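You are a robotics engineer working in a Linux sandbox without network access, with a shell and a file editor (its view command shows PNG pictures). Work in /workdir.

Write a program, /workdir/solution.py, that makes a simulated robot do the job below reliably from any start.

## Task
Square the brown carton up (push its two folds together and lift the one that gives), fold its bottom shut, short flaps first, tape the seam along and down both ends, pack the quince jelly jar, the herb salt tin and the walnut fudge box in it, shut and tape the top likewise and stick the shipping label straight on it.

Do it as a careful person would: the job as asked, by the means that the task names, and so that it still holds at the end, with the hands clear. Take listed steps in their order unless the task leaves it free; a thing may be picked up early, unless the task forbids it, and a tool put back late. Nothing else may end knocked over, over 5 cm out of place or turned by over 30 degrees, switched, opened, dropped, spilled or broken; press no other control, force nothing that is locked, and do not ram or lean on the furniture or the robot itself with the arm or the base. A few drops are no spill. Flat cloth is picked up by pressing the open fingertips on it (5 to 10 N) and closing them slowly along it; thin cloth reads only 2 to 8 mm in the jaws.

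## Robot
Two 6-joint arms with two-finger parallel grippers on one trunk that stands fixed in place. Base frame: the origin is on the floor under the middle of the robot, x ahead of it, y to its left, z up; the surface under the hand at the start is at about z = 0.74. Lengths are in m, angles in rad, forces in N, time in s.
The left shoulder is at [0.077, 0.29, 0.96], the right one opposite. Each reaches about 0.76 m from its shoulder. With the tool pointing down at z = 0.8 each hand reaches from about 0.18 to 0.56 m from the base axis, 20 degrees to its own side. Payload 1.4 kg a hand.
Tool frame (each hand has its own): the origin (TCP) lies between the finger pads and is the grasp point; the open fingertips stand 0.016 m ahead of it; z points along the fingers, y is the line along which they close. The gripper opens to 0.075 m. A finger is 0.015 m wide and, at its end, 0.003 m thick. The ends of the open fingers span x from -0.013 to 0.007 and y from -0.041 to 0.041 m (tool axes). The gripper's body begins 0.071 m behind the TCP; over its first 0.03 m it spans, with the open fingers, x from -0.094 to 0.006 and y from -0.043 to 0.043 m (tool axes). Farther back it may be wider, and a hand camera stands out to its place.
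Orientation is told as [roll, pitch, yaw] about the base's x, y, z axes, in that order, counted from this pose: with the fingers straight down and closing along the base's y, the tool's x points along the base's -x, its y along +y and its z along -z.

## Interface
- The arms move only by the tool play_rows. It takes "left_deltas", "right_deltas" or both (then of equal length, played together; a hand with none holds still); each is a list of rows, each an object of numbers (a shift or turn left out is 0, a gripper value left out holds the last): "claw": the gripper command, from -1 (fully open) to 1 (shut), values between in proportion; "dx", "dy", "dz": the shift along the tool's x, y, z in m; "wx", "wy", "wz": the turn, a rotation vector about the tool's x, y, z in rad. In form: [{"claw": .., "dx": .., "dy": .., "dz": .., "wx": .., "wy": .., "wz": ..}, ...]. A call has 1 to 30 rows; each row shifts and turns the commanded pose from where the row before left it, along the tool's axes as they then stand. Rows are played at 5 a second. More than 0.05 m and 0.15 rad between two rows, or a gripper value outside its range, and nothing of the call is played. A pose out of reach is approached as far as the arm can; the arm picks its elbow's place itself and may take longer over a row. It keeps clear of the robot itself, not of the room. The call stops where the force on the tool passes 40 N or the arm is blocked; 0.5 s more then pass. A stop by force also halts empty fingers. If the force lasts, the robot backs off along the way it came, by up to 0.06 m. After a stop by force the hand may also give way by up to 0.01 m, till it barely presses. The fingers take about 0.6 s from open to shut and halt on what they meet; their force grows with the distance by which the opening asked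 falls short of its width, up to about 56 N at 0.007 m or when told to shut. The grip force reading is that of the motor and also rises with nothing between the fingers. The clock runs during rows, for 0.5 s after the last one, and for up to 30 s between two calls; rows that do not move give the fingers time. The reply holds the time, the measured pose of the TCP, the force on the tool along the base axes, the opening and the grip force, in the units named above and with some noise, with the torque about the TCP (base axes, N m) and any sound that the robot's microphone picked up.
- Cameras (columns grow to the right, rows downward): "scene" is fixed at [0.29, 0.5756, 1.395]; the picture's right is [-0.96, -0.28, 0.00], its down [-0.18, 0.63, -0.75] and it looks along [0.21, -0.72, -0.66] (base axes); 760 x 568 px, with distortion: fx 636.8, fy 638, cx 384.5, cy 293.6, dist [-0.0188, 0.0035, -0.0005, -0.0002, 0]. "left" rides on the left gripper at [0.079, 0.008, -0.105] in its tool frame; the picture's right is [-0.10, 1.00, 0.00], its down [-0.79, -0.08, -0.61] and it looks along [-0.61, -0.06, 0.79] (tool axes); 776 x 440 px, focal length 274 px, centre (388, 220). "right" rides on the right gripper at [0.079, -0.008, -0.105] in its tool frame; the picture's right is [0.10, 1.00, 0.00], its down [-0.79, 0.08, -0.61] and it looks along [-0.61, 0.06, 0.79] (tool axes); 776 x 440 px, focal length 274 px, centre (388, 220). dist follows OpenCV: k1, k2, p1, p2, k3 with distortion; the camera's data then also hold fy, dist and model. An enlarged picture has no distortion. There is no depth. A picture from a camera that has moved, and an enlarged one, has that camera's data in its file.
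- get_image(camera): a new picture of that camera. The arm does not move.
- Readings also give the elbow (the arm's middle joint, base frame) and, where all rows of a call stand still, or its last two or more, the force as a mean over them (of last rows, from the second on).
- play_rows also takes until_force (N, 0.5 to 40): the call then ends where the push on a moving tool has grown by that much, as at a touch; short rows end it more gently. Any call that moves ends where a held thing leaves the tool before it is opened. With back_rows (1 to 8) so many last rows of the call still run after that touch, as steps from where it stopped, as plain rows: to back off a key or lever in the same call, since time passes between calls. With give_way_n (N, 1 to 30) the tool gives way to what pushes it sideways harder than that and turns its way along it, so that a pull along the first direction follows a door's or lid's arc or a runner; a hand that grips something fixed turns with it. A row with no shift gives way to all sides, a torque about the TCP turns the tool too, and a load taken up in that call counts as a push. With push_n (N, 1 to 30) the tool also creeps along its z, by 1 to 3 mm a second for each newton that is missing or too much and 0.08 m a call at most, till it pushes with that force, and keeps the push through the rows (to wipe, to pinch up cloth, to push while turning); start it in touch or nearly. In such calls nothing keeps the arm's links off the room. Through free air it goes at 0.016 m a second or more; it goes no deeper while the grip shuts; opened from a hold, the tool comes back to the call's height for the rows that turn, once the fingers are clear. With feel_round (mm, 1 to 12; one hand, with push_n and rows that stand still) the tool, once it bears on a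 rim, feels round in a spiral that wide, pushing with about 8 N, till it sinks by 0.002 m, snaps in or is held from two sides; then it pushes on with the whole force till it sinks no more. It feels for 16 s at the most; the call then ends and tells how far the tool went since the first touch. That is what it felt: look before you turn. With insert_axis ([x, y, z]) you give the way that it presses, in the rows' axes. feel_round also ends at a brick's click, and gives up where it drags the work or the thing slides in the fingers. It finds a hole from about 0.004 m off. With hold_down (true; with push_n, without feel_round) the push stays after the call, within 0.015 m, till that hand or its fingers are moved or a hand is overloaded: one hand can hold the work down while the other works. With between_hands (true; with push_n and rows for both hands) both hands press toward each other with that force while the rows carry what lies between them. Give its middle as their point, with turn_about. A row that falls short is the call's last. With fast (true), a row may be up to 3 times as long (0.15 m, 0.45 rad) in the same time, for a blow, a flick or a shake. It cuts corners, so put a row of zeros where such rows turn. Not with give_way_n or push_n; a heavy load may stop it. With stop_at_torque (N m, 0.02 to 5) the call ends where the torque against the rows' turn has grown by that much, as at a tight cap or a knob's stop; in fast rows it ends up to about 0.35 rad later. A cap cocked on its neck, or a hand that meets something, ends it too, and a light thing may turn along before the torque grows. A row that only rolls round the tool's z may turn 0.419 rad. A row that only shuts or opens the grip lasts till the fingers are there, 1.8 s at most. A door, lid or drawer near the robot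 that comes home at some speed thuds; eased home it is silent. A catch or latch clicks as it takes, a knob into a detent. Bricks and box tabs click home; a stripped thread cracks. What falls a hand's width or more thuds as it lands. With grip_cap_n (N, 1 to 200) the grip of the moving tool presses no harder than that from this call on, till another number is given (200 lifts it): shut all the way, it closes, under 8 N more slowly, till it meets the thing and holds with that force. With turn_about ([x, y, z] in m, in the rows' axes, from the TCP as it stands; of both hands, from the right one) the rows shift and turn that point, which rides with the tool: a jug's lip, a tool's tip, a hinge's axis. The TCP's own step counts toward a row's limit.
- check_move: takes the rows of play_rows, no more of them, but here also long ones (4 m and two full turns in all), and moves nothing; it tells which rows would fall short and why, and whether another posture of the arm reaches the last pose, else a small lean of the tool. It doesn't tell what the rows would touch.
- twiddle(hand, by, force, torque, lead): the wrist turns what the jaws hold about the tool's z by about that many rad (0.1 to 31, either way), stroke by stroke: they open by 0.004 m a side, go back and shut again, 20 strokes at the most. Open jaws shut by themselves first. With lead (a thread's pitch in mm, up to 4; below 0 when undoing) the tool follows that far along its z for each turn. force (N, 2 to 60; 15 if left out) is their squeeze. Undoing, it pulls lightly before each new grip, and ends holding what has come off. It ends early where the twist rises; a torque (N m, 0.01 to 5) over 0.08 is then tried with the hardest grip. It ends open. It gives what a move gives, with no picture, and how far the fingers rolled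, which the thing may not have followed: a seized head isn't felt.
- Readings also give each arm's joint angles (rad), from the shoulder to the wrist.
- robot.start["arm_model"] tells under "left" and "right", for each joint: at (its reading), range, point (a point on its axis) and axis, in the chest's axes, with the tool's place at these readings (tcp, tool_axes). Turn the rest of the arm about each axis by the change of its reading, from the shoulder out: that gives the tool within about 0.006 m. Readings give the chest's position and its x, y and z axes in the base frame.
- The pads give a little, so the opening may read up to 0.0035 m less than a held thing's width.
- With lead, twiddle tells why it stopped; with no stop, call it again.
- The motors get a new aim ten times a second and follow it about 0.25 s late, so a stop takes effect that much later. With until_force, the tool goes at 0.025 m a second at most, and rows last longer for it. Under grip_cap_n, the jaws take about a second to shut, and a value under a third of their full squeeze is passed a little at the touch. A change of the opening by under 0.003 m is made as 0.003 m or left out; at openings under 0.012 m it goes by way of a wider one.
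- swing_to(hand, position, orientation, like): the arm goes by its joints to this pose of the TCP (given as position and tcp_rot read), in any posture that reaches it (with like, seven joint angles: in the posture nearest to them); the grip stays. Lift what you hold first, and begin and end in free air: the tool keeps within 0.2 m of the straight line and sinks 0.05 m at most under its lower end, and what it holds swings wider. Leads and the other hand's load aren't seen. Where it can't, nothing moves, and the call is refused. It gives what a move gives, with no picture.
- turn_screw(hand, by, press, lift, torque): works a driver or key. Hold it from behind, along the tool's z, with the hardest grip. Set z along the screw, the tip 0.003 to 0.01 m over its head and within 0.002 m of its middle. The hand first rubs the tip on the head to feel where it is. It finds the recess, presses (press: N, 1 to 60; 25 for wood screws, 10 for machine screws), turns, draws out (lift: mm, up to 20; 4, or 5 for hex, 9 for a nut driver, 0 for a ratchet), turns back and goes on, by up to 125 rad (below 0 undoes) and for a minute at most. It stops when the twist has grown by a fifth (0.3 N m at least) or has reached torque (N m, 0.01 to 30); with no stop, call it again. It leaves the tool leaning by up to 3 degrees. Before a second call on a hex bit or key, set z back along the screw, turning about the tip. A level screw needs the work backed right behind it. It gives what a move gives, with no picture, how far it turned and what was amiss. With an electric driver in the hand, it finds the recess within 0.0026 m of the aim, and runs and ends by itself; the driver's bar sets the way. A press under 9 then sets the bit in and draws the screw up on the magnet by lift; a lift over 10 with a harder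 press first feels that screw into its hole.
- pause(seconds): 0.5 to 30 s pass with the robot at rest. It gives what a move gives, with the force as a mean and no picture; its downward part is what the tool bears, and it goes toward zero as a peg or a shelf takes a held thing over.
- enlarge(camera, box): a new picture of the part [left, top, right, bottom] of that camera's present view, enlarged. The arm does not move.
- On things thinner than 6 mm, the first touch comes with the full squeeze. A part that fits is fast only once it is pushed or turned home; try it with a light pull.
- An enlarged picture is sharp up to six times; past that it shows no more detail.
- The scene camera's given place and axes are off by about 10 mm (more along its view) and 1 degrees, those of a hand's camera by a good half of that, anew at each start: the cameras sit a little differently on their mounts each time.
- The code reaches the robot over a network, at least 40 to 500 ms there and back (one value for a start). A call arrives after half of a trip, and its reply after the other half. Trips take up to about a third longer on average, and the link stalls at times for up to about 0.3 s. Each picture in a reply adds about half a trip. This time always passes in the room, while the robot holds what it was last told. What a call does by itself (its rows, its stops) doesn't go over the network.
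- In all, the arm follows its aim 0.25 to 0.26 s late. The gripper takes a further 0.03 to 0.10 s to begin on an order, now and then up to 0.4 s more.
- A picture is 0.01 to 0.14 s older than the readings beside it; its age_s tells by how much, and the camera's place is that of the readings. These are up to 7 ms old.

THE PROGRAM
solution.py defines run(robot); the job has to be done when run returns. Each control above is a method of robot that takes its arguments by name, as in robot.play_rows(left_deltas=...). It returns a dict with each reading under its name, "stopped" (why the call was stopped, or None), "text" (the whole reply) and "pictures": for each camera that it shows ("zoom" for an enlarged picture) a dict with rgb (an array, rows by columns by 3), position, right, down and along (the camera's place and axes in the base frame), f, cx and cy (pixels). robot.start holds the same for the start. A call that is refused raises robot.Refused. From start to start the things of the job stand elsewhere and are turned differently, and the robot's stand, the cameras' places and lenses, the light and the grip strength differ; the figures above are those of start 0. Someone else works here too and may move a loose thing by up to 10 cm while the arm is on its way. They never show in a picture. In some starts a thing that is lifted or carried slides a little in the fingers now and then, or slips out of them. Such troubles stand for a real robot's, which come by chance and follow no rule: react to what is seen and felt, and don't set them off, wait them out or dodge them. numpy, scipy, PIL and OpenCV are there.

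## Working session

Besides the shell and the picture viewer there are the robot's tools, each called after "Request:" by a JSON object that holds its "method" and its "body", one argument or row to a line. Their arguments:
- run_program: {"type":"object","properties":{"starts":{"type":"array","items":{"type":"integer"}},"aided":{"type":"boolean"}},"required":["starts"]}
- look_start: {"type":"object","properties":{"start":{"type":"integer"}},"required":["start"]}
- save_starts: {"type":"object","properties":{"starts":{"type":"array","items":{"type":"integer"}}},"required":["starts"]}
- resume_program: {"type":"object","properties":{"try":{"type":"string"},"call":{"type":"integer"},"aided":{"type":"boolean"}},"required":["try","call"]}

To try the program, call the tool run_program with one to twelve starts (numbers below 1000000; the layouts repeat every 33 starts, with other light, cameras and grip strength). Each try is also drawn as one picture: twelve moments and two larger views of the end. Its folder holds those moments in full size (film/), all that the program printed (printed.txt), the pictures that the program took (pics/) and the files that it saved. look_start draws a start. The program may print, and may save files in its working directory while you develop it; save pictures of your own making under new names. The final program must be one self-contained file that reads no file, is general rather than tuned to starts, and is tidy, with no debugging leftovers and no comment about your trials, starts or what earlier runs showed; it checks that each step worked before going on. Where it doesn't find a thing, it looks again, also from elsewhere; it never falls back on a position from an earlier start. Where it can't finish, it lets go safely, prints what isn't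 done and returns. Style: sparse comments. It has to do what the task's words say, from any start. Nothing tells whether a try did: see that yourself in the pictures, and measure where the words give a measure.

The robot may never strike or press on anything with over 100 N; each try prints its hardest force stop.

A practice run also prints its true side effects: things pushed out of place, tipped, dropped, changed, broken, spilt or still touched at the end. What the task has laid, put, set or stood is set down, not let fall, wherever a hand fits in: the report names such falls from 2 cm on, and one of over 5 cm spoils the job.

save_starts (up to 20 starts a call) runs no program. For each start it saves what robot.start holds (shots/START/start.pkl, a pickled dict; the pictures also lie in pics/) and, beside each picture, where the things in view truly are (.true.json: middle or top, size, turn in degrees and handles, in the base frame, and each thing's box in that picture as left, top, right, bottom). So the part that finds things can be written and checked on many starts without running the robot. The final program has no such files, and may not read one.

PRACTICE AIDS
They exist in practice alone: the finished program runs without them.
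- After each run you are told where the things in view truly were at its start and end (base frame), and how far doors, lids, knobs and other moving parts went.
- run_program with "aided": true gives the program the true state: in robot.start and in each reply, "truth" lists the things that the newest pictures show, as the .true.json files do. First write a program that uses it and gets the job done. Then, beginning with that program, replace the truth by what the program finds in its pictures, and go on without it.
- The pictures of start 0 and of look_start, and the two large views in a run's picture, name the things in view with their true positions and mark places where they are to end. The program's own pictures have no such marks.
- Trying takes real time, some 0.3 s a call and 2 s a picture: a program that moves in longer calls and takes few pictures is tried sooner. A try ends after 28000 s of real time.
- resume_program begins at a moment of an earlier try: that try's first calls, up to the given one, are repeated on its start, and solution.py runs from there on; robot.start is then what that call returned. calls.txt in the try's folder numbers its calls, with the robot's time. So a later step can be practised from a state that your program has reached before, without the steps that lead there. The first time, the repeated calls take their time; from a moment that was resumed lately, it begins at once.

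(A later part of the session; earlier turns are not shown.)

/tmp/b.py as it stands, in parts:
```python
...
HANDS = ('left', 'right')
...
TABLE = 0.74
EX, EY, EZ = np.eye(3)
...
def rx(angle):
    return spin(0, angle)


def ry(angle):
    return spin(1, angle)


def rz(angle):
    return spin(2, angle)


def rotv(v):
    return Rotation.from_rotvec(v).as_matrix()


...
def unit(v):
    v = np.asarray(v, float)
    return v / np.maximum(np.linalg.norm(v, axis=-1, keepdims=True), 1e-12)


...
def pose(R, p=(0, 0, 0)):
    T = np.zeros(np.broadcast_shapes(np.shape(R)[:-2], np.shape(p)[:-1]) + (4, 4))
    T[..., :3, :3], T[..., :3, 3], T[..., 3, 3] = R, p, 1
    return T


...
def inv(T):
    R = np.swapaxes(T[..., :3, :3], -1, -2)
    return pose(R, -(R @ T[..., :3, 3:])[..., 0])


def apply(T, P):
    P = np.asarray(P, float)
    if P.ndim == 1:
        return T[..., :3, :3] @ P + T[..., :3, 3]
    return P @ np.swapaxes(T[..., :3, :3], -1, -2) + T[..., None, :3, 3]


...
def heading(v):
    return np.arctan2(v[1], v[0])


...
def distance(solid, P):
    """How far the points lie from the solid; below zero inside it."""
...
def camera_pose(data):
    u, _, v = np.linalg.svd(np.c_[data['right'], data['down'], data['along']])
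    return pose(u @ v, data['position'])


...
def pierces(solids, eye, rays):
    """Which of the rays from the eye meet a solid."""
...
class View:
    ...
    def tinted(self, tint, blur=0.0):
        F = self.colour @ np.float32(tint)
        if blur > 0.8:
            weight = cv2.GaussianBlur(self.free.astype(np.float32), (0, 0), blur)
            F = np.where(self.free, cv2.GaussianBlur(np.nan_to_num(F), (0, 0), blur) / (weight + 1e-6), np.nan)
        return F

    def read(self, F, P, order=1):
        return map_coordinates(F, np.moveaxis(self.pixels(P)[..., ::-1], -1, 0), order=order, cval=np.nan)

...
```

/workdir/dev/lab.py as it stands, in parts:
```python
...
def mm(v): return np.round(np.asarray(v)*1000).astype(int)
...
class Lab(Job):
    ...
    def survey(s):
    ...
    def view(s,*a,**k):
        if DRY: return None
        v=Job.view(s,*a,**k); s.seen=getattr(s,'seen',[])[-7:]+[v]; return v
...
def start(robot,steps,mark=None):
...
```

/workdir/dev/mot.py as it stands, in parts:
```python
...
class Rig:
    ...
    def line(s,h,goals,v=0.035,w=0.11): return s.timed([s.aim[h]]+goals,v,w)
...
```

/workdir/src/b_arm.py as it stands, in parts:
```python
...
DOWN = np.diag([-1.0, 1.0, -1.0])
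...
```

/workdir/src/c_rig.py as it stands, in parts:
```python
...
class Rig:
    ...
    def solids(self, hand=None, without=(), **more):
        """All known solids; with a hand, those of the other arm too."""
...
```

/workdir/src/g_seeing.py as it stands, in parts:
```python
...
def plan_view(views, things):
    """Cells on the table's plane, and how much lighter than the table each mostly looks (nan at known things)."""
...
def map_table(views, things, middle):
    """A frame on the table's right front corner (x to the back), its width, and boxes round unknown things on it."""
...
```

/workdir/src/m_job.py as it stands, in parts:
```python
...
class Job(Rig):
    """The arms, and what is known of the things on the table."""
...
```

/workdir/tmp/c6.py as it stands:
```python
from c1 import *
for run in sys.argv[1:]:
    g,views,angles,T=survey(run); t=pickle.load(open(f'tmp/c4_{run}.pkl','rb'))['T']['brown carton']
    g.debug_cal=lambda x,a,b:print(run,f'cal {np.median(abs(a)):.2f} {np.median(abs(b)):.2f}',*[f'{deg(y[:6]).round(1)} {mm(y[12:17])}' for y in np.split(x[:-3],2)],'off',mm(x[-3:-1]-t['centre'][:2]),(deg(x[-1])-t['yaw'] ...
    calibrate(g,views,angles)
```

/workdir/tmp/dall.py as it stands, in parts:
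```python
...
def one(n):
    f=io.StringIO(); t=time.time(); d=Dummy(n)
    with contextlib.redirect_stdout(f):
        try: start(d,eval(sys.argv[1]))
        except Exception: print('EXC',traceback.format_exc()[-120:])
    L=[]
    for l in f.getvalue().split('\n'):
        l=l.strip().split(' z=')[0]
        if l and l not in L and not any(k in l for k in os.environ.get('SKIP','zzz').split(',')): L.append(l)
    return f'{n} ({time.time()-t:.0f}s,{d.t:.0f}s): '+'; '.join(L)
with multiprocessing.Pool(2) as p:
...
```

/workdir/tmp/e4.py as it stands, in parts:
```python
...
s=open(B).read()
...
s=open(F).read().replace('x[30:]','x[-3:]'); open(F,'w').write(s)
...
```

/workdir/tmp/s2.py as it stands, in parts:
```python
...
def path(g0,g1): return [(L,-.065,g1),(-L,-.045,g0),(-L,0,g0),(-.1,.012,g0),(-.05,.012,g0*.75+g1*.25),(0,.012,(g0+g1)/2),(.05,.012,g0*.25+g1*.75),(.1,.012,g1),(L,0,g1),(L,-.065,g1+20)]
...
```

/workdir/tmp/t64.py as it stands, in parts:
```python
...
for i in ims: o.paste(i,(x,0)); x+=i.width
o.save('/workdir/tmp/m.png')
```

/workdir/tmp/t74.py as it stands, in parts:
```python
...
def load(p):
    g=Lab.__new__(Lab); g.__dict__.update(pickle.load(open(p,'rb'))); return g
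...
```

```bash
cd /workdir && cat tmp/lay2.py; ls runs/*/survey.pkl; grep -n "def " tmp/lay.py tmp/c6.py tmp/c5.py 2>/dev/null | head -20; sed -n 1,60p tmp/lay.py; cat runs/122_start298/pics/031_right.json; head -12 runs/122_start298/calls.txt; sed -n 1,110p src/b_arm.py
```

```text
import sys; sys.path.insert(0,'/workdir/tmp')
from v1 import *
import json
from mont import mont
out={}; ims=[]
for n in range(33):
    st=St(n); g=Job(st); T={}
    for c in ['scene','left','right']:
        for t in json.load(open(f'/workdir/shots/{n}/pics/000_{c}.true.json'))['things']: T[t['name']]=t
    V=[View(c,d,camera_pose(d),g.blockers(camera_pose(d)[:3,3],.012)) for c,d in st.start['pictures'].items()]; sc=[v for v in V if v.camera=='scene']; L={}
    if 'brown carton' in T: t=T['brown carton']; L['carton']=planar(*t['centre'][:2],rad(t['yaw']))
    else: L['carton']=planar(*find_flat(sc))
    note=''
    for k,full in NAMES.items():
        if full in T and 'centre' in T[full]: t=T[full]; L[k]=planar(*t['centre'][:2],rad(t['yaw']+90*(k=='label')))
        else:
            if k=='gun':
                def m(x): return [([disc(planar(*x)@shift([.037,.008,0]),.0365,.053)],RED)]
                x,sco=scan(sc,m,[(.45,-.48,0)],.2,.005); x=fit(sc,appearance('gun'),x,(.003,.003,.3),(.03,.02,.01))[0]; note+=f' gun{sco:.2f}'
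            else: x,sco=find(sc,k,(.47,.1),.2); note+=f' {k}{sco:.2f}'
            L[k]=planar(*x)
        g.note(k,L[k])
    g.believe(Carton(L['carton'],FLAT)); tb,wd,oth=map_table(sc,g.things,g.carton.middle()[:2]); 
    f=apply(inv(tb),g.carton.middle()); tb=tb@shift([0,f[1]-.62,0]); L['table']=(tb,1.27,{})
    out[n]=L; print(n,'flat',mm(L['carton'][:2,3]),int(deg(heading(L['carton'][:3,0]))),'gun',mm(L['gun'][:2,3]),int(deg(heading(L['gun'][:3,0]))),'edge',mm(f[0]),int(deg(heading(tb[:3,0]))),note)
pickle.dump(out,open('/workdir/dev/layouts.pkl','wb'))
runs/074_start10/survey.pkl
runs/074_start23/survey.pkl
runs/074_start24/survey.pkl
runs/074_start3/survey.pkl
tmp/lay.py:3:def truth(n):
tmp/lay.py:13:    def rect(c,yaw,lo,hi,col):
tmp/c5.py:7:def angles(d,s):
tmp/c5.py:9:def misses(d,x,s):
tmp/c5.py:19:def solve(DS,scales):
import sys,json; sys.path.insert(0,'/workdir/dev')
from vis import *
def truth(n):
    T={}
    for c in ['scene','left','right']:
        for t in json.load(open(f'/workdir/shots/{n}/pics/000_{c}.true.json'))['things']: T[t['name']]=t
    return T
if __name__=='__main__':
  ims=[]; S=230
  for n in range(33):
    T=truth(n); im=np.full((int(.95*S),int(1.25*S),3),255,np.uint8)
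    px=lambda P:np.round(np.c_[(.5-P[:,1])*S,(.9-P[:,0])*S]).astype(np.int32)
    def rect(c,yaw,lo,hi,col):
        P=pt(pose(rz(np.radians(yaw)),[c[0],c[1],0]),[[lo[0],lo[1],0],[hi[0],lo[1],0],[hi[0],hi[1],0],[lo[0],hi[1],0]]); cv2.fillPoly(im,[px(P)],col)
    rect((0,0),0,(-.05,-.38),(.16,.38),(200,200,200))
    for y in (.3,-.3): cv2.circle(im,tuple(px(np.array([[.06,y]]))[0].tolist()),4,(0,0,0),-1)
    for k,t in T.items():
        if k=='brown carton': rect(t['centre'],t['yaw'],(-.105,-.126),(.25,.126),(90,160,210)); rect(t['centre'],t['yaw'],(-.105,-.053),(.105,.053),(60,120,170))
        elif 'size' in t and 'centre' in t:
            col={'qu':(0,0,150),'he':(0,130,0),'wa':(150,0,120),'sh':(230,230,0),'la':(0,0,0),'re':(0,0,255)}.get(k[:2],(128,128,128)); s=np.array(t['size'][:2])/2
            rect(t['centre'],t['yaw'],-s,s,col)
    cv2.putText(im,str(n),(4,16),0,.55,(0,0,0),1); cv2.rectangle(im,(0,0),im.shape[1::-1],(0,0,0),1); ims.append(im)
  ims+= [ims[0]*0]*2
  cv2.imwrite('tmp/a.png',np.vstack([np.hstack(ims[i:i+5]) for i in range(0,35,5)]))
{"position": [0.1851, -0.3301, 1.1636], "right": [-0.4623, 0.8247, -0.3257], "down": [0.266, 0.4794, 0.8363], "along": [0.8459, 0.3, -0.4411], "f": 273.9, "cx": 388.0, "cy": 220.0, "age_s": 0.051}1 0.2 s enlarge
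2 3.9 s play_rows
3 7.5 s play_rows
4 7.9 s get_image
5 12.1 s play_rows
6 12.4 s get_image
7 14.8 s play_rows
8 15.1 s get_image
9 18.4 s play_rows
10 18.8 s get_image
11 21.6 s play_rows
12 21.9 s get_image
# ---------------------------------------------------------------- the arms

LOW = np.array([-2.583, -1.536, 0.035, -1.536, 0.035, -2.059])
HIGH = np.array([3.019, 2.059, 3.054, 1.536, 3.107, 2.059])
STIFFNESS = np.array([80, 80, 80, 10, 10, 10.0])
UPPER, FORE, BEND, WRIST = 0.264, 0.2523, 0.2402, 0.0737
FLANGE = np.array([0.0442, 0.0, 0.1665])
DOWN = np.diag([-1.0, 1.0, -1.0])
TIP = np.array([0.003, 0.0, 0.016])
OPEN = 0.075
LINK_POINTS = (np.linspace(.55, 1, 4), [1], np.linspace(.16, 1, 6), [.5, 1], [1])


def base_of(hand):
    return np.array([0.06, -0.3 * SIDE[hand], 0.96])


def chain(hand, q):
    """Tool pose, points along the arm from the shoulder to the wrist's motor, and the elbow's two sides."""
    s = SIDE[hand]
    q = np.moveaxis(q, -1, 0)
    H = rz(s * q[0])
    shoulder = base_of(hand) + H[..., 0] * 0.02
    elbow = shoulder + (H @ ry(q[1]))[..., 2] * UPPER
    wrist = elbow + (H @ ry(q[1] + q[2] - BEND))[..., 2] * FORE
    F = H @ ry(q[1] + q[2] + q[3])
    end = wrist + F[..., 2] * WRIST
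    R = F @ rx(s * (q[4] - np.pi / 2)) @ rz(s * q[5])
    forearm = elbow - (H @ ry(q[1] + q[2]))[..., 0] * FORE * np.sin(BEND)
    joints = (shoulder, elbow, forearm, wrist, end, end - F[..., 0] * 0.058)
    return pose(R, end + R @ FLANGE), joints, (elbow - H[..., 1] * 0.028, elbow + H[..., 1] * 0.028)


def fk(hand, q):
    return chain(hand, q)[0]


def ik(hand, T):
    """Joint angles, and how far they stay from their limits."""
    s, R = SIDE[hand], T[..., :3, :3]
    d = T[..., :3, 3] - R @ FLANGE - base_of(hand)
    swing = np.arctan2(d[..., 1], d[..., 0])
    Q = rz(-swing) @ R
    yaw = np.arcsin(np.clip(-Q[..., 1, 2], -1, 1))
    pitch = wrap(np.arctan2(Q[..., 0, 2], Q[..., 2, 2]) - 2.3) + 2.3
    M = rx(-yaw) @ ry(-pitch) @ Q
    r = np.hypot(d[..., 0], d[..., 1]) - 0.02 - WRIST * np.sin(pitch)
    z = d[..., 2] - WRIST * np.cos(pitch)
    span = np.hypot(r, z)
    bend = np.arccos(np.clip((span ** 2 - UPPER ** 2 - FORE ** 2) / (2 * UPPER * FORE), -1, 1))
    lean = np.arctan2(r, z) - np.arctan2(FORE * np.sin(bend), UPPER + FORE * np.cos(bend))
    q = np.stack([s * swing, lean, bend + BEND, pitch - lean - bend - BEND, s * yaw + np.pi / 2,
                  s * np.arctan2(M[..., 1, 0], M[..., 0, 0])], -1)
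    return q, np.minimum(np.minimum(q - LOW, HIGH - q).min(-1), (UPPER + FORE - span) * 10)


def levers(hand, q, point):
    """How a point of the tool moves with each joint."""
    P = apply(fk(hand, q[..., None, :] + np.r_[np.zeros((1, 6)), np.eye(6)] * 1e-6), point)
    return (P[..., 1:, :] - P[..., :1, :]) / 1e-6


def leaning(hand, q, push, point=TIP):
    """The angles that have to be asked of the soft joints for a push at q."""
    return q + levers(hand, q, point) @ push / STIFFNESS


# Sections of a finger: z, least x and thickness.
SECTIONS = np.array([[.016, -.002, .003], [0, -.018, .005], [-.02, -.038, .012], [-.037, -.057, .02],
                     [-.052, -.093, .025], [-.066, -.093, .025]])


def finger_points():
    points = []
    for z in (.016, .008, 0, -.008, -.016, -.025, -.034, -.043, -.052, -.064):
        x, thick = (np.interp(-z, -SECTIONS[:, 0], SECTIONS[:, k]) for k in (1, 2))
        points += [[u, y, z] for u in np.linspace(x, .007, 2 + int((.007 - x) / .016)) for y in (0, thick)]
    return np.array(points)


FINGER = finger_points()
PALM = np.vstack([shell([-.095, -.042, -.086], [.007, .042, -.062], .018),
                  rings([-.044, 0], .029, np.arange(-.1, -.2, -.02), 10),
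                  shell([.077, -.019, -.132], [.099, .019, -.11], .02),
                  [[x, 0, -.122] for x in np.arange(-.01, .08, .015)]])
SLAB = box(np.eye(4), [-.3, -.39, .8], [.163, .39, .896])
# The robot refuses a commanded pose that meets its own body; solids called 'told' are held against that pose.
FIXTURES = {'table': box(np.eye(4), [.2, -1, .6], [1.2, 1, TABLE]), 'slab': SLAB, 'told slab': SLAB,
            **{f'told {hand} base': cylinder(shift(base_of(hand)), .065, -.07, .05) for hand in HANDS}}
REST = {'left': fk('left', np.array([.3, -.75, 1.8, 1.3, 1.57, -.3])),
        'right': fk('right', np.array([.15, -.6, 1.85, 1.3, 1.57, .3]))}


def hand_points(width):
    finger = FINGER + EY * width / 2
    return np.vstack([finger, finger * [1, -1, 1], PALM])


def palm_solids(T, face):
    return [box(T, [-.095, -.042, -.086], [.007, .042, face]), box(T, [-.015, -.019, -.132], [.099, .019, -.11]),
            cylinder(T @ shift([-.044, 0, 0]), .03, -.2, -.08)]


def arm_solids(hand, q, width, footing=np.eye(4), cuts=(.016, 0, -.02, -.052)):
    T, joints, elbow = chain(hand, q)
    T, joints, elbow = footing @ T, apply(footing, joints), apply(footing, elbow)
    solids = [rod(a, b, .042) for a, b in [*zip(joints, joints[1:]), elbow]] + palm_solids(T, cuts[-1])
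    for z0, z1 in zip(cuts, cuts[1:]):
        x, thick = (np.interp(-max(z1, z0 - 0.017), -SECTIONS[:, 0], SECTIONS[:, k]) for k in (1, 2))
        solids += [box(T, [x, s * width / 2, z0], [.007, s * (width / 2 + thick), z1]) for s in (-1, 1)]
```

```bash
cd /workdir && cat dev/dry.py; cat tmp/dry.sh; cat runs/122_start298/pics/001_zoom.json; echo; cat runs/122_start298/pics/000_scene.json; ls -d runs/1[0-2]?_start* | wc -l; ls -d runs/{101,104,108,113,122}_start* | tr '\n' ' '
```

```text
"""dry run: python3 dev/dry.py START  (kinematic dummy, blank pictures)"""
import sys,os,json,pickle,runpy; sys.path.insert(0,'/workdir/dev')
from kin import *
class Dummy:
    class Refused(Exception): pass
    def __init__(s,n):
        s.start=pickle.load(open(f'/workdir/shots/{n%33}/start.pkl','rb')); T={}
        for c in ['scene','left','right']:
            for t in json.load(open(f'/workdir/shots/{n%33}/pics/000_{c}.true.json'))['things']: T[t['name']]=t
        s.start['truth']=list(T.values()); s.n=n
        s.T={h:pose(rpy(s.start[h+'_tcp_rot']),s.start[h+'_position']) for h in SIDE}; s.t=0; s.w={h:.075 for h in SIDE}
        s.X={}
        for h in SIDE:
            p=s.start['pictures'][h]; s.X[h]=inv(s.T[h])@pose(np.c_[p['right'],p['down'],p['along']],p['position'])
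    def reply(s):
        r=dict(stopped=None,text='',time=round(s.t,1),pictures={})
        for h in SIDE:
            r[h+'_position']=list(s.T[h][:3,3]); r[h+'_tcp_rot']=list(Rotation.from_matrix(s.T[h][:3,:3]@DOWN).as_euler('xyz'))
            r[h+'_force']=[0,0,0]; r[h+'_moment']=[0,0,0]; r[h+'_width']=s.w[h]; r[h+'_grip_force']=0
        return r
    def play_rows(s,left_deltas=None,right_deltas=None,**k):
        for h,rows in (('left',left_deltas),('right',right_deltas)):
            for r in rows or []:
                v=np.array([r.get(k,0) for k in ('dx','dy','dz','wx','wy','wz')]); s.T[h]=s.T[h]@pose(rotv(v[3:]),v[:3])
                if 'claw' in r: s.w[h]=round((1-r['claw'])*.0375,4)
        s.t+=.7+.2*len(left_deltas or right_deltas); return s.reply()
    def swing_to(s,hand,position,orientation): s.T[hand]=pose(rpy(orientation),position); s.t+=2; return s.reply()
    def check_move(s,**k): return dict(text='',stopped=None)
    def pause(s,seconds): s.t+=seconds; return s.reply()
    def get_image(s,camera):
        p=dict(s.start['pictures'][camera])
        if camera in SIDE:
            C=s.T[camera]@s.X[camera]; p.update(position=C[:3,3],right=C[:3,0],down=C[:3,1],along=C[:3,2])
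        return dict(stopped=None,text='',pictures={camera:p})
    def enlarge(s,camera,box): return dict(stopped=None,text='',pictures={'zoom':s.get_image(camera)['pictures'][camera]})
if __name__=='__main__':
    os.makedirs('/tmp/dry',exist_ok=True); os.chdir('/tmp/dry'); os.environ['DRY']='1'
    d=Dummy(int(sys.argv[1])); runpy.run_path('/workdir/solution.py')['run'](d); print('dry ok',d.t)
#!/bin/bash
# dry.sh "range(11)" [layouts...]
cd /workdir; export SKIP="low l square,low r fold,low l bend,gun[ 360 -660]30,low r take the gun"; SEED=${SEED:-1} timeout 560 python tmp/dall.py "$@" 2>&1 | cut -c1-${W:-220}
{"position": [0.1987, -0.484, 1.5476], "right": [0.8637, -0.504, 0.0], "down": [-0.425, -0.7283, -0.5376], "along": [0.271, 0.4643, -0.8432], "f": 656.1, "cx": 384.3, "cy": 293.4, "age_s": 0.038}
{"position": [0.1987, -0.484, 1.5476], "right": [0.8637, -0.504, 0.0], "down": [-0.425, -0.7283, -0.5376], "along": [0.271, 0.4643, -0.8432], "f": 662.1, "cx": 384.5, "cy": 293.6, "fy": 663.3, "dist": [-0.0188, 0.0035, -0.0005, -0.0002, 0], "model": "radial", "age_s": 0.025}85
runs/101_start219 runs/101_start223 runs/101_start225 runs/101_start226 runs/101_start227 runs/101_start228 runs/101_start229 runs/101_start230 runs/101_start231 runs/101_start232 runs/101_start237 runs/101_start239 runs/104_start220 runs/104_start230 runs/104_start233 runs/104_start234 runs/104_start235 runs/104_start236 runs/104_start238 runs/104_start240 runs/104_start241 runs/104_start242 runs/104_start243 runs/104_start244 runs/108_start245 runs/108_start246 runs/108_start247 runs/108_start248 runs/108_start249 runs/108_start250 runs/108_start251 runs/108_start252 runs/108_start253 runs/108_start254 runs/108_start255 runs/108_start256 runs/113_start257 runs/113_start258 runs/113_start259 runs/113_start260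 runs/113_start261 runs/113_start262 runs/113_start263 runs/113_start264 runs/113_start265 runs/113_start266 runs/113_start267 runs/113_start268 runs/122_start288 runs/122_start289 runs/122_start290 runs/122_start291 runs/122_start292 runs/122_start293 runs/122_start294 runs/122_start295 runs/122_start296 runs/122_start297 runs/122_start298 runs/122_start299 
```

```bash
cd /workdir && mkdir -p tmp/maps && cat > tmp/replay.py <<'EOF'
"""Replays the survey of recorded runs; saves what map_table gets."""
import sys,os,json,glob,pickle; sys.path.insert(0,'/workdir/dev')
import lab
from lab import *
from PIL import Image
def pic(f):
    d=json.load(open(f[:-4]+'.json')); d['rgb']=np.array(Image.open(f).convert('RGB')); return d
class Replay:
    def __init__(s,run):
        s.files=sorted(glob.glob(f'{run}/pics/*.png'),key=lambda f:int(os.path.basename(f).split('_')[0]))
        ref=pickle.load(open('/workdir/shots/0/start.pkl','rb')); s.T={}; s.start=dict(pictures={c:pic(f'{run}/pics/000_{c}.png') for c in ('scene','left','right')})
        for h in HANDS:
            r,p,y=ref[h+'_tcp_rot']; X=inv(pose(rz(y)@ry(p)@rx(r)@DOWN,ref[h+'_position']))@camera_pose(ref['pictures'][h])
            s.T[h]=camera_pose(s.start['pictures'][h])@inv(X)
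        s.start.update({k:v for k,v in s.reply().items() if k!='pictures'}); s.files=s.files[3:]
    def reply(s):
        r=dict(stopped=None,text='',time=0,pictures={})
        for h in HANDS:
            r[h+'_position']=list(s.T[h][:3,3]); r[h+'_tcp_rot']=list(Rotation.from_matrix(s.T[h][:3,:3]@DOWN).as_euler('xyz')); r[h+'_width']=.075
        return r
    def play_rows(s,left_deltas=None,right_deltas=None,**k):
        for h,rows in (('left',left_deltas),('right',right_deltas)):
            for r in rows or []:
                v=np.array([r.get(k,0) for k in ('dx','dy','dz','wx','wy','wz')]); s.T[h]=s.T[h]@pose(rotv(v[3:]),v[:3])
        return s.reply()
    def next(s,c):
        f=s.files.pop(0); assert f.endswith(c+'.png'),f; return dict(stopped=None,text='',pictures={c:pic(f)})
    def get_image(s,camera): return s.next(camera)
    def enlarge(s,camera,box): return s.next('zoom')
Job.debug_cal=lambda *a:None
_mt=lab.map_table
for run in sys.argv[1:]:
    n=run.split('start')[1]
    def mt(views,things,middle):
        cells=plan_view(views,things)[0]
        known=[solid for solids in things.values() for solid in solids.values()]
        out=dict(things=dict(things),middle=middle,views=views); pickle.dump(out,open(f'/workdir/tmp/maps/{n}.pkl','wb'))
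        return _mt(views,things,middle)
    lab.map_table=mt
    t=time.time()
    try:
        g=Job(Replay(run)); g.survey()
        print(n,'table',mm(g.table[:2,3]),deg(heading(g.table[:3,0])).round(),round(g.width,2),[(tuple(mm(inv(b[0])[:2,3])),tuple(mm(b[1][:2]))) for b in g.things['others'].values()],f'{time.time()-t:.0f}s',flush=True)
    except Exception as e: print(n,'ERR',repr(e),flush=True)
EOF
export OMP_NUM_THREADS=1 OPENBLAS_NUM_THREADS=1
(timeout 550 python tmp/replay.py runs/122_start* runs/108_start* > tmp/r1.txt 2>&1 &
timeout 550 python tmp/replay.py runs/113_start* runs/104_start* > tmp/r2.txt 2>&1; wait); sed 's/np.int64//g' tmp/r1.txt tmp/r2.txt | tr -d '()' | cut -c1-220
```

```text
288 table [-174 -437] -45.0 1.3 [610, -435, 60, 39, 752, -303, 88, 106, 835, -130, 32, 32] 25s
289 table [ 250 -774] 0.0 1.26 [835, -400, 55, 40, 820, -180, 70, 70, 810, 0, 80, 50] 24s
290 table [ 252 -771] 0.0 1.26 [865, -635, 25, 55, 830, -270, 60, 30, 830, -60, 60, 60, 830, 125, 60, 35] 21s
291 table [ 304 -733] 1.0 1.25 [830, -290, 60, 31, 830, -85, 61, 66, 830, 90, 61, 60] 24s
292 table [ 239 -820] -1.0 1.27 [810, -420, 81, 49, 820, -215, 71, 74, 810, -25, 40, 36, 880, 0, 10, 20] 23s
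293 table [ 253 -823] 0.0 1.27 [795, -305, 95, 75, 810, -110, 80, 60, 805, 70, 45, 30, 880, 100, 10, 20] 25s
294 table [ 305 -779] 1.0 1.27 [825, -240, 65, 31, 830, -31, 61, 60, 865, 175, 25, 25] 25s
295 table [ 235 -870] -1.0 1.27 [835, -480, 55, 30, 810, -264, 81, 95, 810, -75, 80, 46] 24s
296 table [ 305 -885] 1.0 1.27 [825, -380, 25, 20, 850, -185, 41, 55, 830, -20, 20, 20, 880, 10, 10, 20] 26s
297 table [ 297 -779] 0.0 1.27 [810, -380, 80, 50, 825, -170, 65, 70, 840, 25, 50, 35] 26s
298 table [ 198 -769] 0.0 1.26 [275, -675, 45, 55, 777, -105, 95, 195, 690, 125, 20, 25, 815, 150, 25, 30] 26s
299 table [ 249 -865] 0.0 1.26 [300, -800, 20, 30, 834, -250, 90, 200, 785, -410, 45, 30, 785, -25, 85, 55] 26s
245 table [ 261 -780] 1.0 1.26 [875, -700, 15, 20, 820, -315, 70, 36, 815, -66, 77, 95, 810, 90, 81, 49] 30s
246 table [ 304 -829] 1.0 1.26 [820, -460, 20, 20, 825, -265, 66, 66, 820, -75, 71, 45] 26s
247 table [ 250 -869] 0.0 1.26 [755, -420, 35, 30, 831, -225, 100, 235] 31s
248 table [ 250 -819] 0.0 1.26 [851, -235, 85, 255] 30s
249 table [ 200 -875] 0.0 1.27 [265, -820, 35, 20, 780, -505, 30, 25, 765, -345, 75, 95, 725, -135, 55, 45] 23s
250 table [ 234 -769] -1.0 1.26 [810, -245, 80, 26, 821, -40, 70, 61, 830, 145, 60, 36] 23s
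251 table [ 263 -773] 1.0 1.26 [870, -690, 21, 30, 820, -165, 71, 56, 795, 30, 25, 20, 865, 50, 25, 20] 28s
252 table [ 249 -727] 0.0 1.25 [875, -320, 15, 40, 780, -295, 60, 35, 765, -210, 25, 20, 820, -90, 70, 80, 830, 90, 60, 40] 27s
253 table [ 308 -837] 1.0 1.27 [850, -395, 40, 36, 850, -195, 41, 66, 850, -15, 41, 35] 30s
257 table [ 252 -771] 0.0 1.26 [840, -630, 20, 20, 820, -265, 70, 35, 790, -170, 30, 20, 825, -60, 65, 60, 830, 125, 60, 35] 26s
258 table [ 293 -719] 0.0 1.24 [820, -290, 50, 30, 830, -85, 60, 65, 830, 95, 60, 45] 24s
259 table [ 240 -820] -1.0 1.27 [810, -420, 81, 49, 821, -210, 71, 70, 835, -15, 55, 36] 22s
260 table [ 264 -825] 1.0 1.26 [840, -211, 81, 170, 745, -310, 45, 31, 830, 85, 61, 35] 24s
261 table [ 323 -782] 2.0 1.26 [820, -245, 70, 37, 825, -27, 67, 65, 790, 140, 21, 21, 865, 165, 26, 26] 23s
262 table [ 235 -870] -1.0 1.27 [810, -470, 20, 20, 880, -480, 10, 20, 815, -249, 76, 81, 810, -65, 80, 36] 25s
263 table [ 275 -868] -1.0 1.26 [880, -745, 10, 25, 840, -395, 51, 35, 845, -194, 46, 65, 850, -10, 40, 41] 25s
264 table [ 327 -778] 2.0 1.26 [811, -375, 80, 48, 825, -165, 67, 67, 840, 25, 51, 34] 25s
265 table [ 198 -769] 0.0 1.26 [780, -95, 95, 205, 680, -160, 30, 20, 755, 140, 85, 50] 26s
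266 table [ 250 -875] 0.0 1.27 [785, -410, 45, 30, 875, -395, 15, 45, 805, -160, 85, 110, 735, -25, 35, 35, 840, 0, 40, 30] 26s
267 table [ 263 -874] 1.0 1.26 [880, -430, 11, 60, 775, -450, 35, 21, 837, -166, 88, 185] 27s
268 table [ 261 -922] 1.0 1.25 [825, -340, 66, 71, 835, -144, 56, 35] 27s
220 table [ 288 -824] 0.0 1.26 [855, -400, 35, 30, 850, -200, 40, 60, 850, -15, 40, 35] 27s
230 table [ 304 -876] 1.0 1.26 [840, -395, 50, 36, 845, -185, 46, 66, 850, -5, 41, 35] 27s
233 table [ 249 -874] 0.0 1.27 [785, -400, 55, 30, 836, -205, 95, 235] 33s
234 table [ 264 -874] 1.0 1.26 [880, -465, 10, 25, 770, -445, 30, 26, 831, -161, 88, 160] 32s
235 table [ 283 -927] 2.0 1.25 [345, -870, 26, 21, 330, -795, 21, 26, 875, -550, 16, 21, 790, -520, 41, 31, 825, -335, 67, 77, 830, -149, 61, 41] 22s
236 table [ 313 -830] 1.0 1.26 [840, -395, 40, 26, 840, -200, 51, 61, 840, -10, 41, 30] 23s
238 table [ 214 -825] 1.0 1.26 [796, -275, 101, 246] 28s
240 table [ 267 -728] 1.0 1.25 [760, -300, 20, 20, 880, -295, 10, 25, 840, -51, 88, 200] 28s
241 table [ 199 -824] 0.0 1.27 [765, -265, 75, 65, 765, -70, 75, 40] 30s
```

```bash
cd /workdir && ls tmp/maps | wc -l && cat > tmp/maps1.py <<'EOF'
import sys,os,glob,pickle; sys.path.insert(0,'/workdir/dev')
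from lab import *
for f in sorted(glob.glob('/workdir/tmp/maps/*.pkl'))[int(sys.argv[1])::2]:
    try: d=pickle.load(open(f,'rb'))
    except Exception as e: print(f,e); continue
    views,things=d['views'],d['things']
    cells = np.stack(np.meshgrid(np.arange(10, 90) / 100, np.arange(-100, 55) / 100, [TABLE]), -1)[:, :, 0]
    known = [solid for solids in things.values() for solid in solids.values()]
    away = np.min([distance(solid, cells + EZ * z) for solid in known for z in (.005, .03)], 0)
    beside = np.min([distance(solid, cells) for solid in things['carton'].values()], 0) < 0.06
    layers,steep=[],[]
    for camera in HANDS:
        V=[view for view in views if view.camera == camera]
        light = np.array([np.where(pierces(known, view.eye, cells.reshape(-1, 3) - view.eye).reshape(away.shape), np.nan, view.read(view.tinted((0, 1, 1), 1.5), cells, 0)) for view in V])
        layers += list(light - np.nanmedian(light[:, beside & (away > 0.02)])); steep+=[unit(v.eye-cells)[...,2] for v in V]
    pickle.dump(dict(cells=cells,away=away,layers=np.float32(layers),steep=np.float32(steep),middle=d['middle']),open(f.replace('/maps/','/maps_s/'),'wb'))
EOF
mkdir -p tmp/maps_s; export OMP_NUM_THREADS=1 OPENBLAS_NUM_THREADS=1; (python tmp/maps1.py 0 & python tmp/maps1.py 1; wait)
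cat > tmp/maps2.py <<'EOF'
import sys,os,glob,pickle,warnings; sys.path.insert(0,'/workdir/dev')
import lab
from lab import *
def variant(d,name):
    L=np.ma.masked_invalid(d['layers']); S=np.ma.array(d['steep'],mask=L.mask)
    if name=='now': pass
    elif name.startswith('rel'): L=np.ma.array(L,mask=L.mask|(S<float(name[3:])*S.max(0)).filled(True))
    elif name.startswith('abs'): L=np.ma.array(L,mask=L.mask|(S<np.minimum(float(name[3:]),S.max(0))).filled(True))
    return np.where(d['away']>.025,np.ma.median(L,0).filled(np.nan),np.nan)
if __name__=='__main__':
  names=sys.argv[1:]
  for f in sorted(glob.glob('/workdir/tmp/maps_s/*.pkl')):
    d=pickle.load(open(f,'rb')); out=[]
    for name in names:
        light=variant(d,name); lab.plan_view=lambda *a:(d['cells'],light)
        T,w,o=lab.map_table(None,None,d['middle'])
        near=[b for b in o.values() if inv(b[0])[0,3]<.6]
        out.append(f"{mm(T[0,3]):4d} {mm(T[1,3]):4d} {deg(heading(T[:3,0])):3.0f} {w:.2f} n{len(near)} o{len(o)} x{min([mm(inv(b[0])[0,3]-b[1][0]) for b in o.values()]+[999]):3d}")
    print(os.path.basename(f)[:-4],' | '.join(out))
EOF
python tmp/maps2.py now rel.5 rel.7 abs.35
```

```text
42
220  288 -824   0 1.26 n0 o3 x810 |  288 -834   0 1.28 n0 o3 x810 |  288 -834   0 1.33 n0 o4 x810 |  288 -834   0 1.28 n0 o3 x810
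230  304 -876   1 1.26 n0 o3 x790 |  304 -886   1 1.27 n0 o3 x790 |  304 -886   1 1.31 n0 o3 x790 |  304 -886   1 1.27 n0 o3 x790
233  249 -874   0 1.27 n0 o2 x730 |  249 -874   0 1.30 n0 o3 x730 |  249 -874   0 1.34 n0 o3 x730 |  249 -874   0 1.26 n0 o3 x730
234  264 -874   1 1.26 n0 o3 x740 |  264 -884   1 1.30 n0 o4 x740 |  264 -884   1 1.35 n0 o3 x761 |  264 -884   1 1.30 n0 o3 x740
235  283 -927   2 1.25 n2 o6 x309 |  251 -929   0 1.34 n0 o4 x760 |  251 -929   0 1.30 n0 o4 x760 |  251 -929   0 1.29 n0 o5 x750
236  313 -830   1 1.26 n0 o3 x789 |  313 -830   1 1.27 n0 o3 x789 |  313 -830   1 1.30 n0 o3 x789 |  313 -830   1 1.27 n0 o3 x789
238  214 -825   1 1.26 n0 o1 x695 |  204 -822   0 1.27 n0 o2 x693 |  205 -835   1 1.28 n0 o2 x694 |  204 -822   0 1.27 n0 o2 x694
240  267 -728   1 1.25 n0 o3 x740 |  267 -728   1 1.25 n0 o5 x720 |  248 -724   0 1.25 n0 o4 x720 |  267 -728   1 1.25 n0 o4 x720
241  199 -824   0 1.27 n0 o2 x690 |  199 -834   0 1.28 n0 o3 x680 |   88 -814  -2 1.27 n0 o3 x678 |  199 -834   0 1.28 n0 o5 x680
245  261 -780   1 1.26 n0 o4 x729 |  250 -776   0 1.27 n0 o4 x730 |  250 -776   0 1.30 n0 o5 x730 |  250 -776   0 1.27 n0 o5 x730
246  304 -829   1 1.26 n0 o3 x749 |  293 -826   0 1.27 n0 o3 x750 |  293 -826   0 1.34 n0 o2 x750 |  293 -826   0 1.27 n0 o2 x750
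247  250 -869   0 1.26 n0 o2 x720 |  250 -879   0 1.30 n0 o3 x720 |  250 -879   0 1.31 n0 o3 x720 |  250 -879   0 1.30 n0 o3 x720
248  250 -819   0 1.26 n0 o1 x766 |  250 -829   0 1.27 n0 o2 x763 |  250 -829   0 1.33 n0 o2 x763 |  250 -829   0 1.27 n0 o3 x720
249  200 -875   0 1.27 n1 o4 x230 |  210 -879   1 1.26 n0 o3 x670 |  210 -879   1 1.29 n0 o4 x669 |  210 -879   1 1.26 n0 o3 x670
250  234 -769  -1 1.26 n0 o3 x730 |  234 -769  -1 1.26 n0 o4 x730 |  234 -769  -1 1.30 n0 o4 x729 |  245 -783   0 1.27 n0 o4 x730
251  263 -773   1 1.26 n0 o4 x749 |  252 -780   0 1.27 n0 o4 x750 |  252 -780   0 1.26 n0 o4 x740 |  252 -780   0 1.27 n0 o3 x750
252  249 -727   0 1.25 n0 o5 x720 |  249 -727   0 1.25 n0 o5 x720 |  249 -727   0 1.25 n0 o4 x720 |  249 -727   0 1.25 n0 o5 x720
253  308 -837   1 1.27 n0 o3 x809 |  297 -833   0 1.28 n0 o3 x810 |  297 -843   0 1.33 n0 o3 x810 |  309 -847   1 1.29 n0 o3 x809
257  252 -771   0 1.26 n0 o5 x750 |  252 -781   0 1.27 n0 o6 x750 |  252 -781   0 1.27 n0 o5 x750 |  252 -781   0 1.27 n0 o5 x750
258  293 -719   0 1.24 n0 o3 x770 |  293 -729   0 1.25 n0 o3 x770 |  305 -736   2 1.25 n0 o4 x768 |  282 -726  -1 1.26 n0 o3 x769
259  240 -820  -1 1.27 n0 o3 x729 |  240 -820  -1 1.27 n0 o5 x729 |  240 -820  -1 1.34 n0 o4 x729 |  240 -820  -1 1.27 n0 o6 x729
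260  264 -825   1 1.26 n0 o3 x700 |  264 -835   1 1.27 n0 o4 x700 |  254 -831   0 1.32 n0 o3 x727 |  264 -835   1 1.27 n0 o4 x700
261  323 -782   2 1.26 n0 o4 x750 |  314 -779   1 1.26 n0 o4 x750 |  304 -780   1 1.29 n0 o4 x750 |  294 -777   0 1.26 n0 o4 x750
262  235 -870  -1 1.27 n0 o4 x730 |  235 -880  -1 1.28 n0 o4 x730 |  235 -880  -1 1.32 n0 o5 x730 |  235 -870  -1 1.27 n0 o4 x730
263  275 -868  -1 1.26 n0 o4 x789 |  296 -882   0 1.32 n0 o4 x790 |  307 -886   1 1.32 n0 o4 x790 |  296 -882   0 1.32 n0 o4 x800
264  327 -778   2 1.26 n0 o3 x730 |  296 -781   0 1.27 n0 o3 x720 |  307 -785   1 1.29 n0 o3 x720 |  296 -781   0 1.27 n0 o4 x720
265  198 -769   0 1.26 n0 o3 x650 |  198 -779   0 1.27 n0 o3 x650 |  198 -779   0 1.26 n0 o2 x670 |  198 -779   0 1.27 n0 o4 x650
266  250 -875   0 1.27 n0 o5 x700 |  250 -875   0 1.28 n0 o5 x700 |  250 -875   0 1.32 n0 o4 x723 |  250 -875   0 1.28 n0 o4 x727
267  263 -874   1 1.26 n0 o3 x740 |  263 -884   1 1.30 n0 o4 x762 |  263 -884   1 1.31 n0 o3 x720 |  263 -884   1 1.30 n0 o3 x740
268  261 -922   1 1.25 n0 o2 x759 |  251 -928   0 1.34 n0 o2 x760 |  251 -928   0 1.30 n0 o4 x750 |  251 -928   0 1.26 n0 o3 x760
288 -174 -437 -45 1.30 n0 o3 x550 | -164 -469 -43 1.31 n1 o4 x311 | -164 -469 -43 1.32 n1 o3 x311 | -174 -437 -45 1.30 n1 o3 x313
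289  250 -774   0 1.26 n0 o3 x730 |  250 -784   0 1.27 n0 o4 x730 |  250 -784   0 1.26 n0 o4 x730 |  250 -784   0 1.27 n0 o4 x730
290  252 -771   0 1.26 n0 o4 x770 |  252 -781   0 1.26 n0 o4 x770 |  252 -781   0 1.26 n0 o5 x770 |  252 -781   0 1.26 n0 o4 x770
291  304 -733   1 1.25 n0 o3 x769 |  292 -729   0 1.03 n0 o3 x770 |  292 -729   0 1.05 n0 o3 x770 |  292 -729   0 1.25 n0 o3 x770
292  239 -820  -1 1.27 n0 o4 x729 |  250 -835   0 1.28 n0 o5 x730 |  250 -835   0 1.34 n0 o4 x730 |  250 -835   0 1.28 n0 o4 x740
293  253 -823   0 1.27 n0 o4 x700 |  253 -823   0 1.26 n0 o5 x700 |  253 -823   0 1.33 n0 o4 x727 |  253 -823   0 1.27 n0 o4 x726
294  305 -779   1 1.27 n0 o3 x760 |  305 -779   1 1.27 n0 o3 x760 |  305 -779   1 1.29 n0 o3 x750 |  305 -779   1 1.26 n0 o3 x760
295  235 -870  -1 1.27 n0 o3 x729 |  234 -880  -1 1.31 n0 o4 x729 |  234 -880  -1 1.32 n0 o5 x750 |  234 -880  -1 1.27 n0 o4 x729
296  305 -885   1 1.27 n0 o4 x800 |  305 -885   1 1.30 n0 o4 x800 |  305 -885   1 1.34 n0 o3 x799 |  305 -885   1 1.30 n0 o4 x799
297  297 -779   0 1.27 n0 o3 x730 |  297 -779   0 1.28 n0 o3 x730 |  308 -783   1 1.29 n0 o3 x730 |  297 -779   0 1.28 n0 o3 x730
298  198 -769   0 1.26 n1 o4 x230 |  198 -779   0 1.27 n0 o3 x670 |  198 -779   0 1.26 n0 o5 x650 |  198 -779   0 1.27 n0 o4 x650
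299  249 -865   0 1.26 n1 o4 x280 |  249 -875   0 1.28 n0 o3 x730 |  249 -875   0 1.28 n0 o2 x740 |  249 -875   0 1.28 n0 o3 x730
```

```bash
cd /workdir && cat > tmp/maps3.py <<'EOF'
import sys; sys.path.insert(0,'/workdir/tmp')
from maps2 import *
L=pickle.load(open('/workdir/dev/layouts.pkl','rb'))
print([(k,int(round(deg(heading(v['table'][0][:3,0]))))) for k,v in L.items() if k<33])
ims=[]
for n in sys.argv[1:]:
    d=pickle.load(open(f'/workdir/tmp/maps_s/{n}.pkl','rb')); cells=d['cells']
    for name in ('now','abs.35'):
        light=variant(d,name); lab.plan_view=lambda *a:(cells,light); T,w,o=lab.map_table(None,None,d['middle'])
        im=np.uint8(np.clip(np.nan_to_num(light,nan=0)*128+128,0,255)); im=cv2.cvtColor(im,cv2.COLOR_GRAY2BGR); im[np.isnan(light)]=(255,0,0)
        im=cv2.resize(im,None,fx=4,fy=4,interpolation=cv2.INTER_NEAREST)
        px=lambda p: tuple(int(v) for v in ((np.array(p[:2])-cells[0,0,:2])*400+2))
        Q=apply(T,np.array([[.7,0,0],[0,0,0],[0,w,0],[.7,w,0]]))
        for a,b in zip(Q,Q[1:]): cv2.line(im,px(a),px(b),(0,0,255),1)
        cv2.putText(im,f'{n} {name}',(4,16),0,.5,(0,255,0),1); ims.append(im)
cv2.imwrite('/workdir/tmp/m.png',np.hstack(ims))
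EOF
python tmp/maps3.py 288 298 291; grep -n "on_table\|\.table\b\|\.width\b" src/*.py | grep -v "arm.width\|self.width\|\].width"
```

```text
[(0, 0), (1, 0), (2, 0), (3, 0), (4, 0), (5, 0), (6, 0), (7, 0), (8, 0), (9, 0), (10, 0), (11, 0), (12, 0), (13, 0), (14, 0), (15, 0), (16, 0), (17, 0), (18, 0), (19, 0), (20, 0), (21, 0), (22, 0), (23, 0), (24, -43), (25, 0), (26, 0), (27, 0), (28, 0), (29, 0), (30, 0), (31, 0), (32, 0)]
src/h_carton.py:104:        if moved and (rig.on_table(apply(D, [[.022, -.14, 0], [.26, -.072, 0]])).min() < 0.005 or
src/j_pack.py:109:    inside = rig.on_table(P)
src/k_tape.py:62:    deep = apply(inv(rig.table), P)[..., 0].max(1)  # the back of the table may hold things that do not show
src/k_tape.py:64:    cost += 99 * ((rig.on_table(apply(spots, [.03, 0, 0])) < 0.05) | (rig.room(P, ['gun']).min(1) < 0.02))
src/m_job.py:28:    def on_table(self, P):
src/m_job.py:30:        x, y, _ = np.moveaxis(apply(inv(self.table), P), -1, 0)
```

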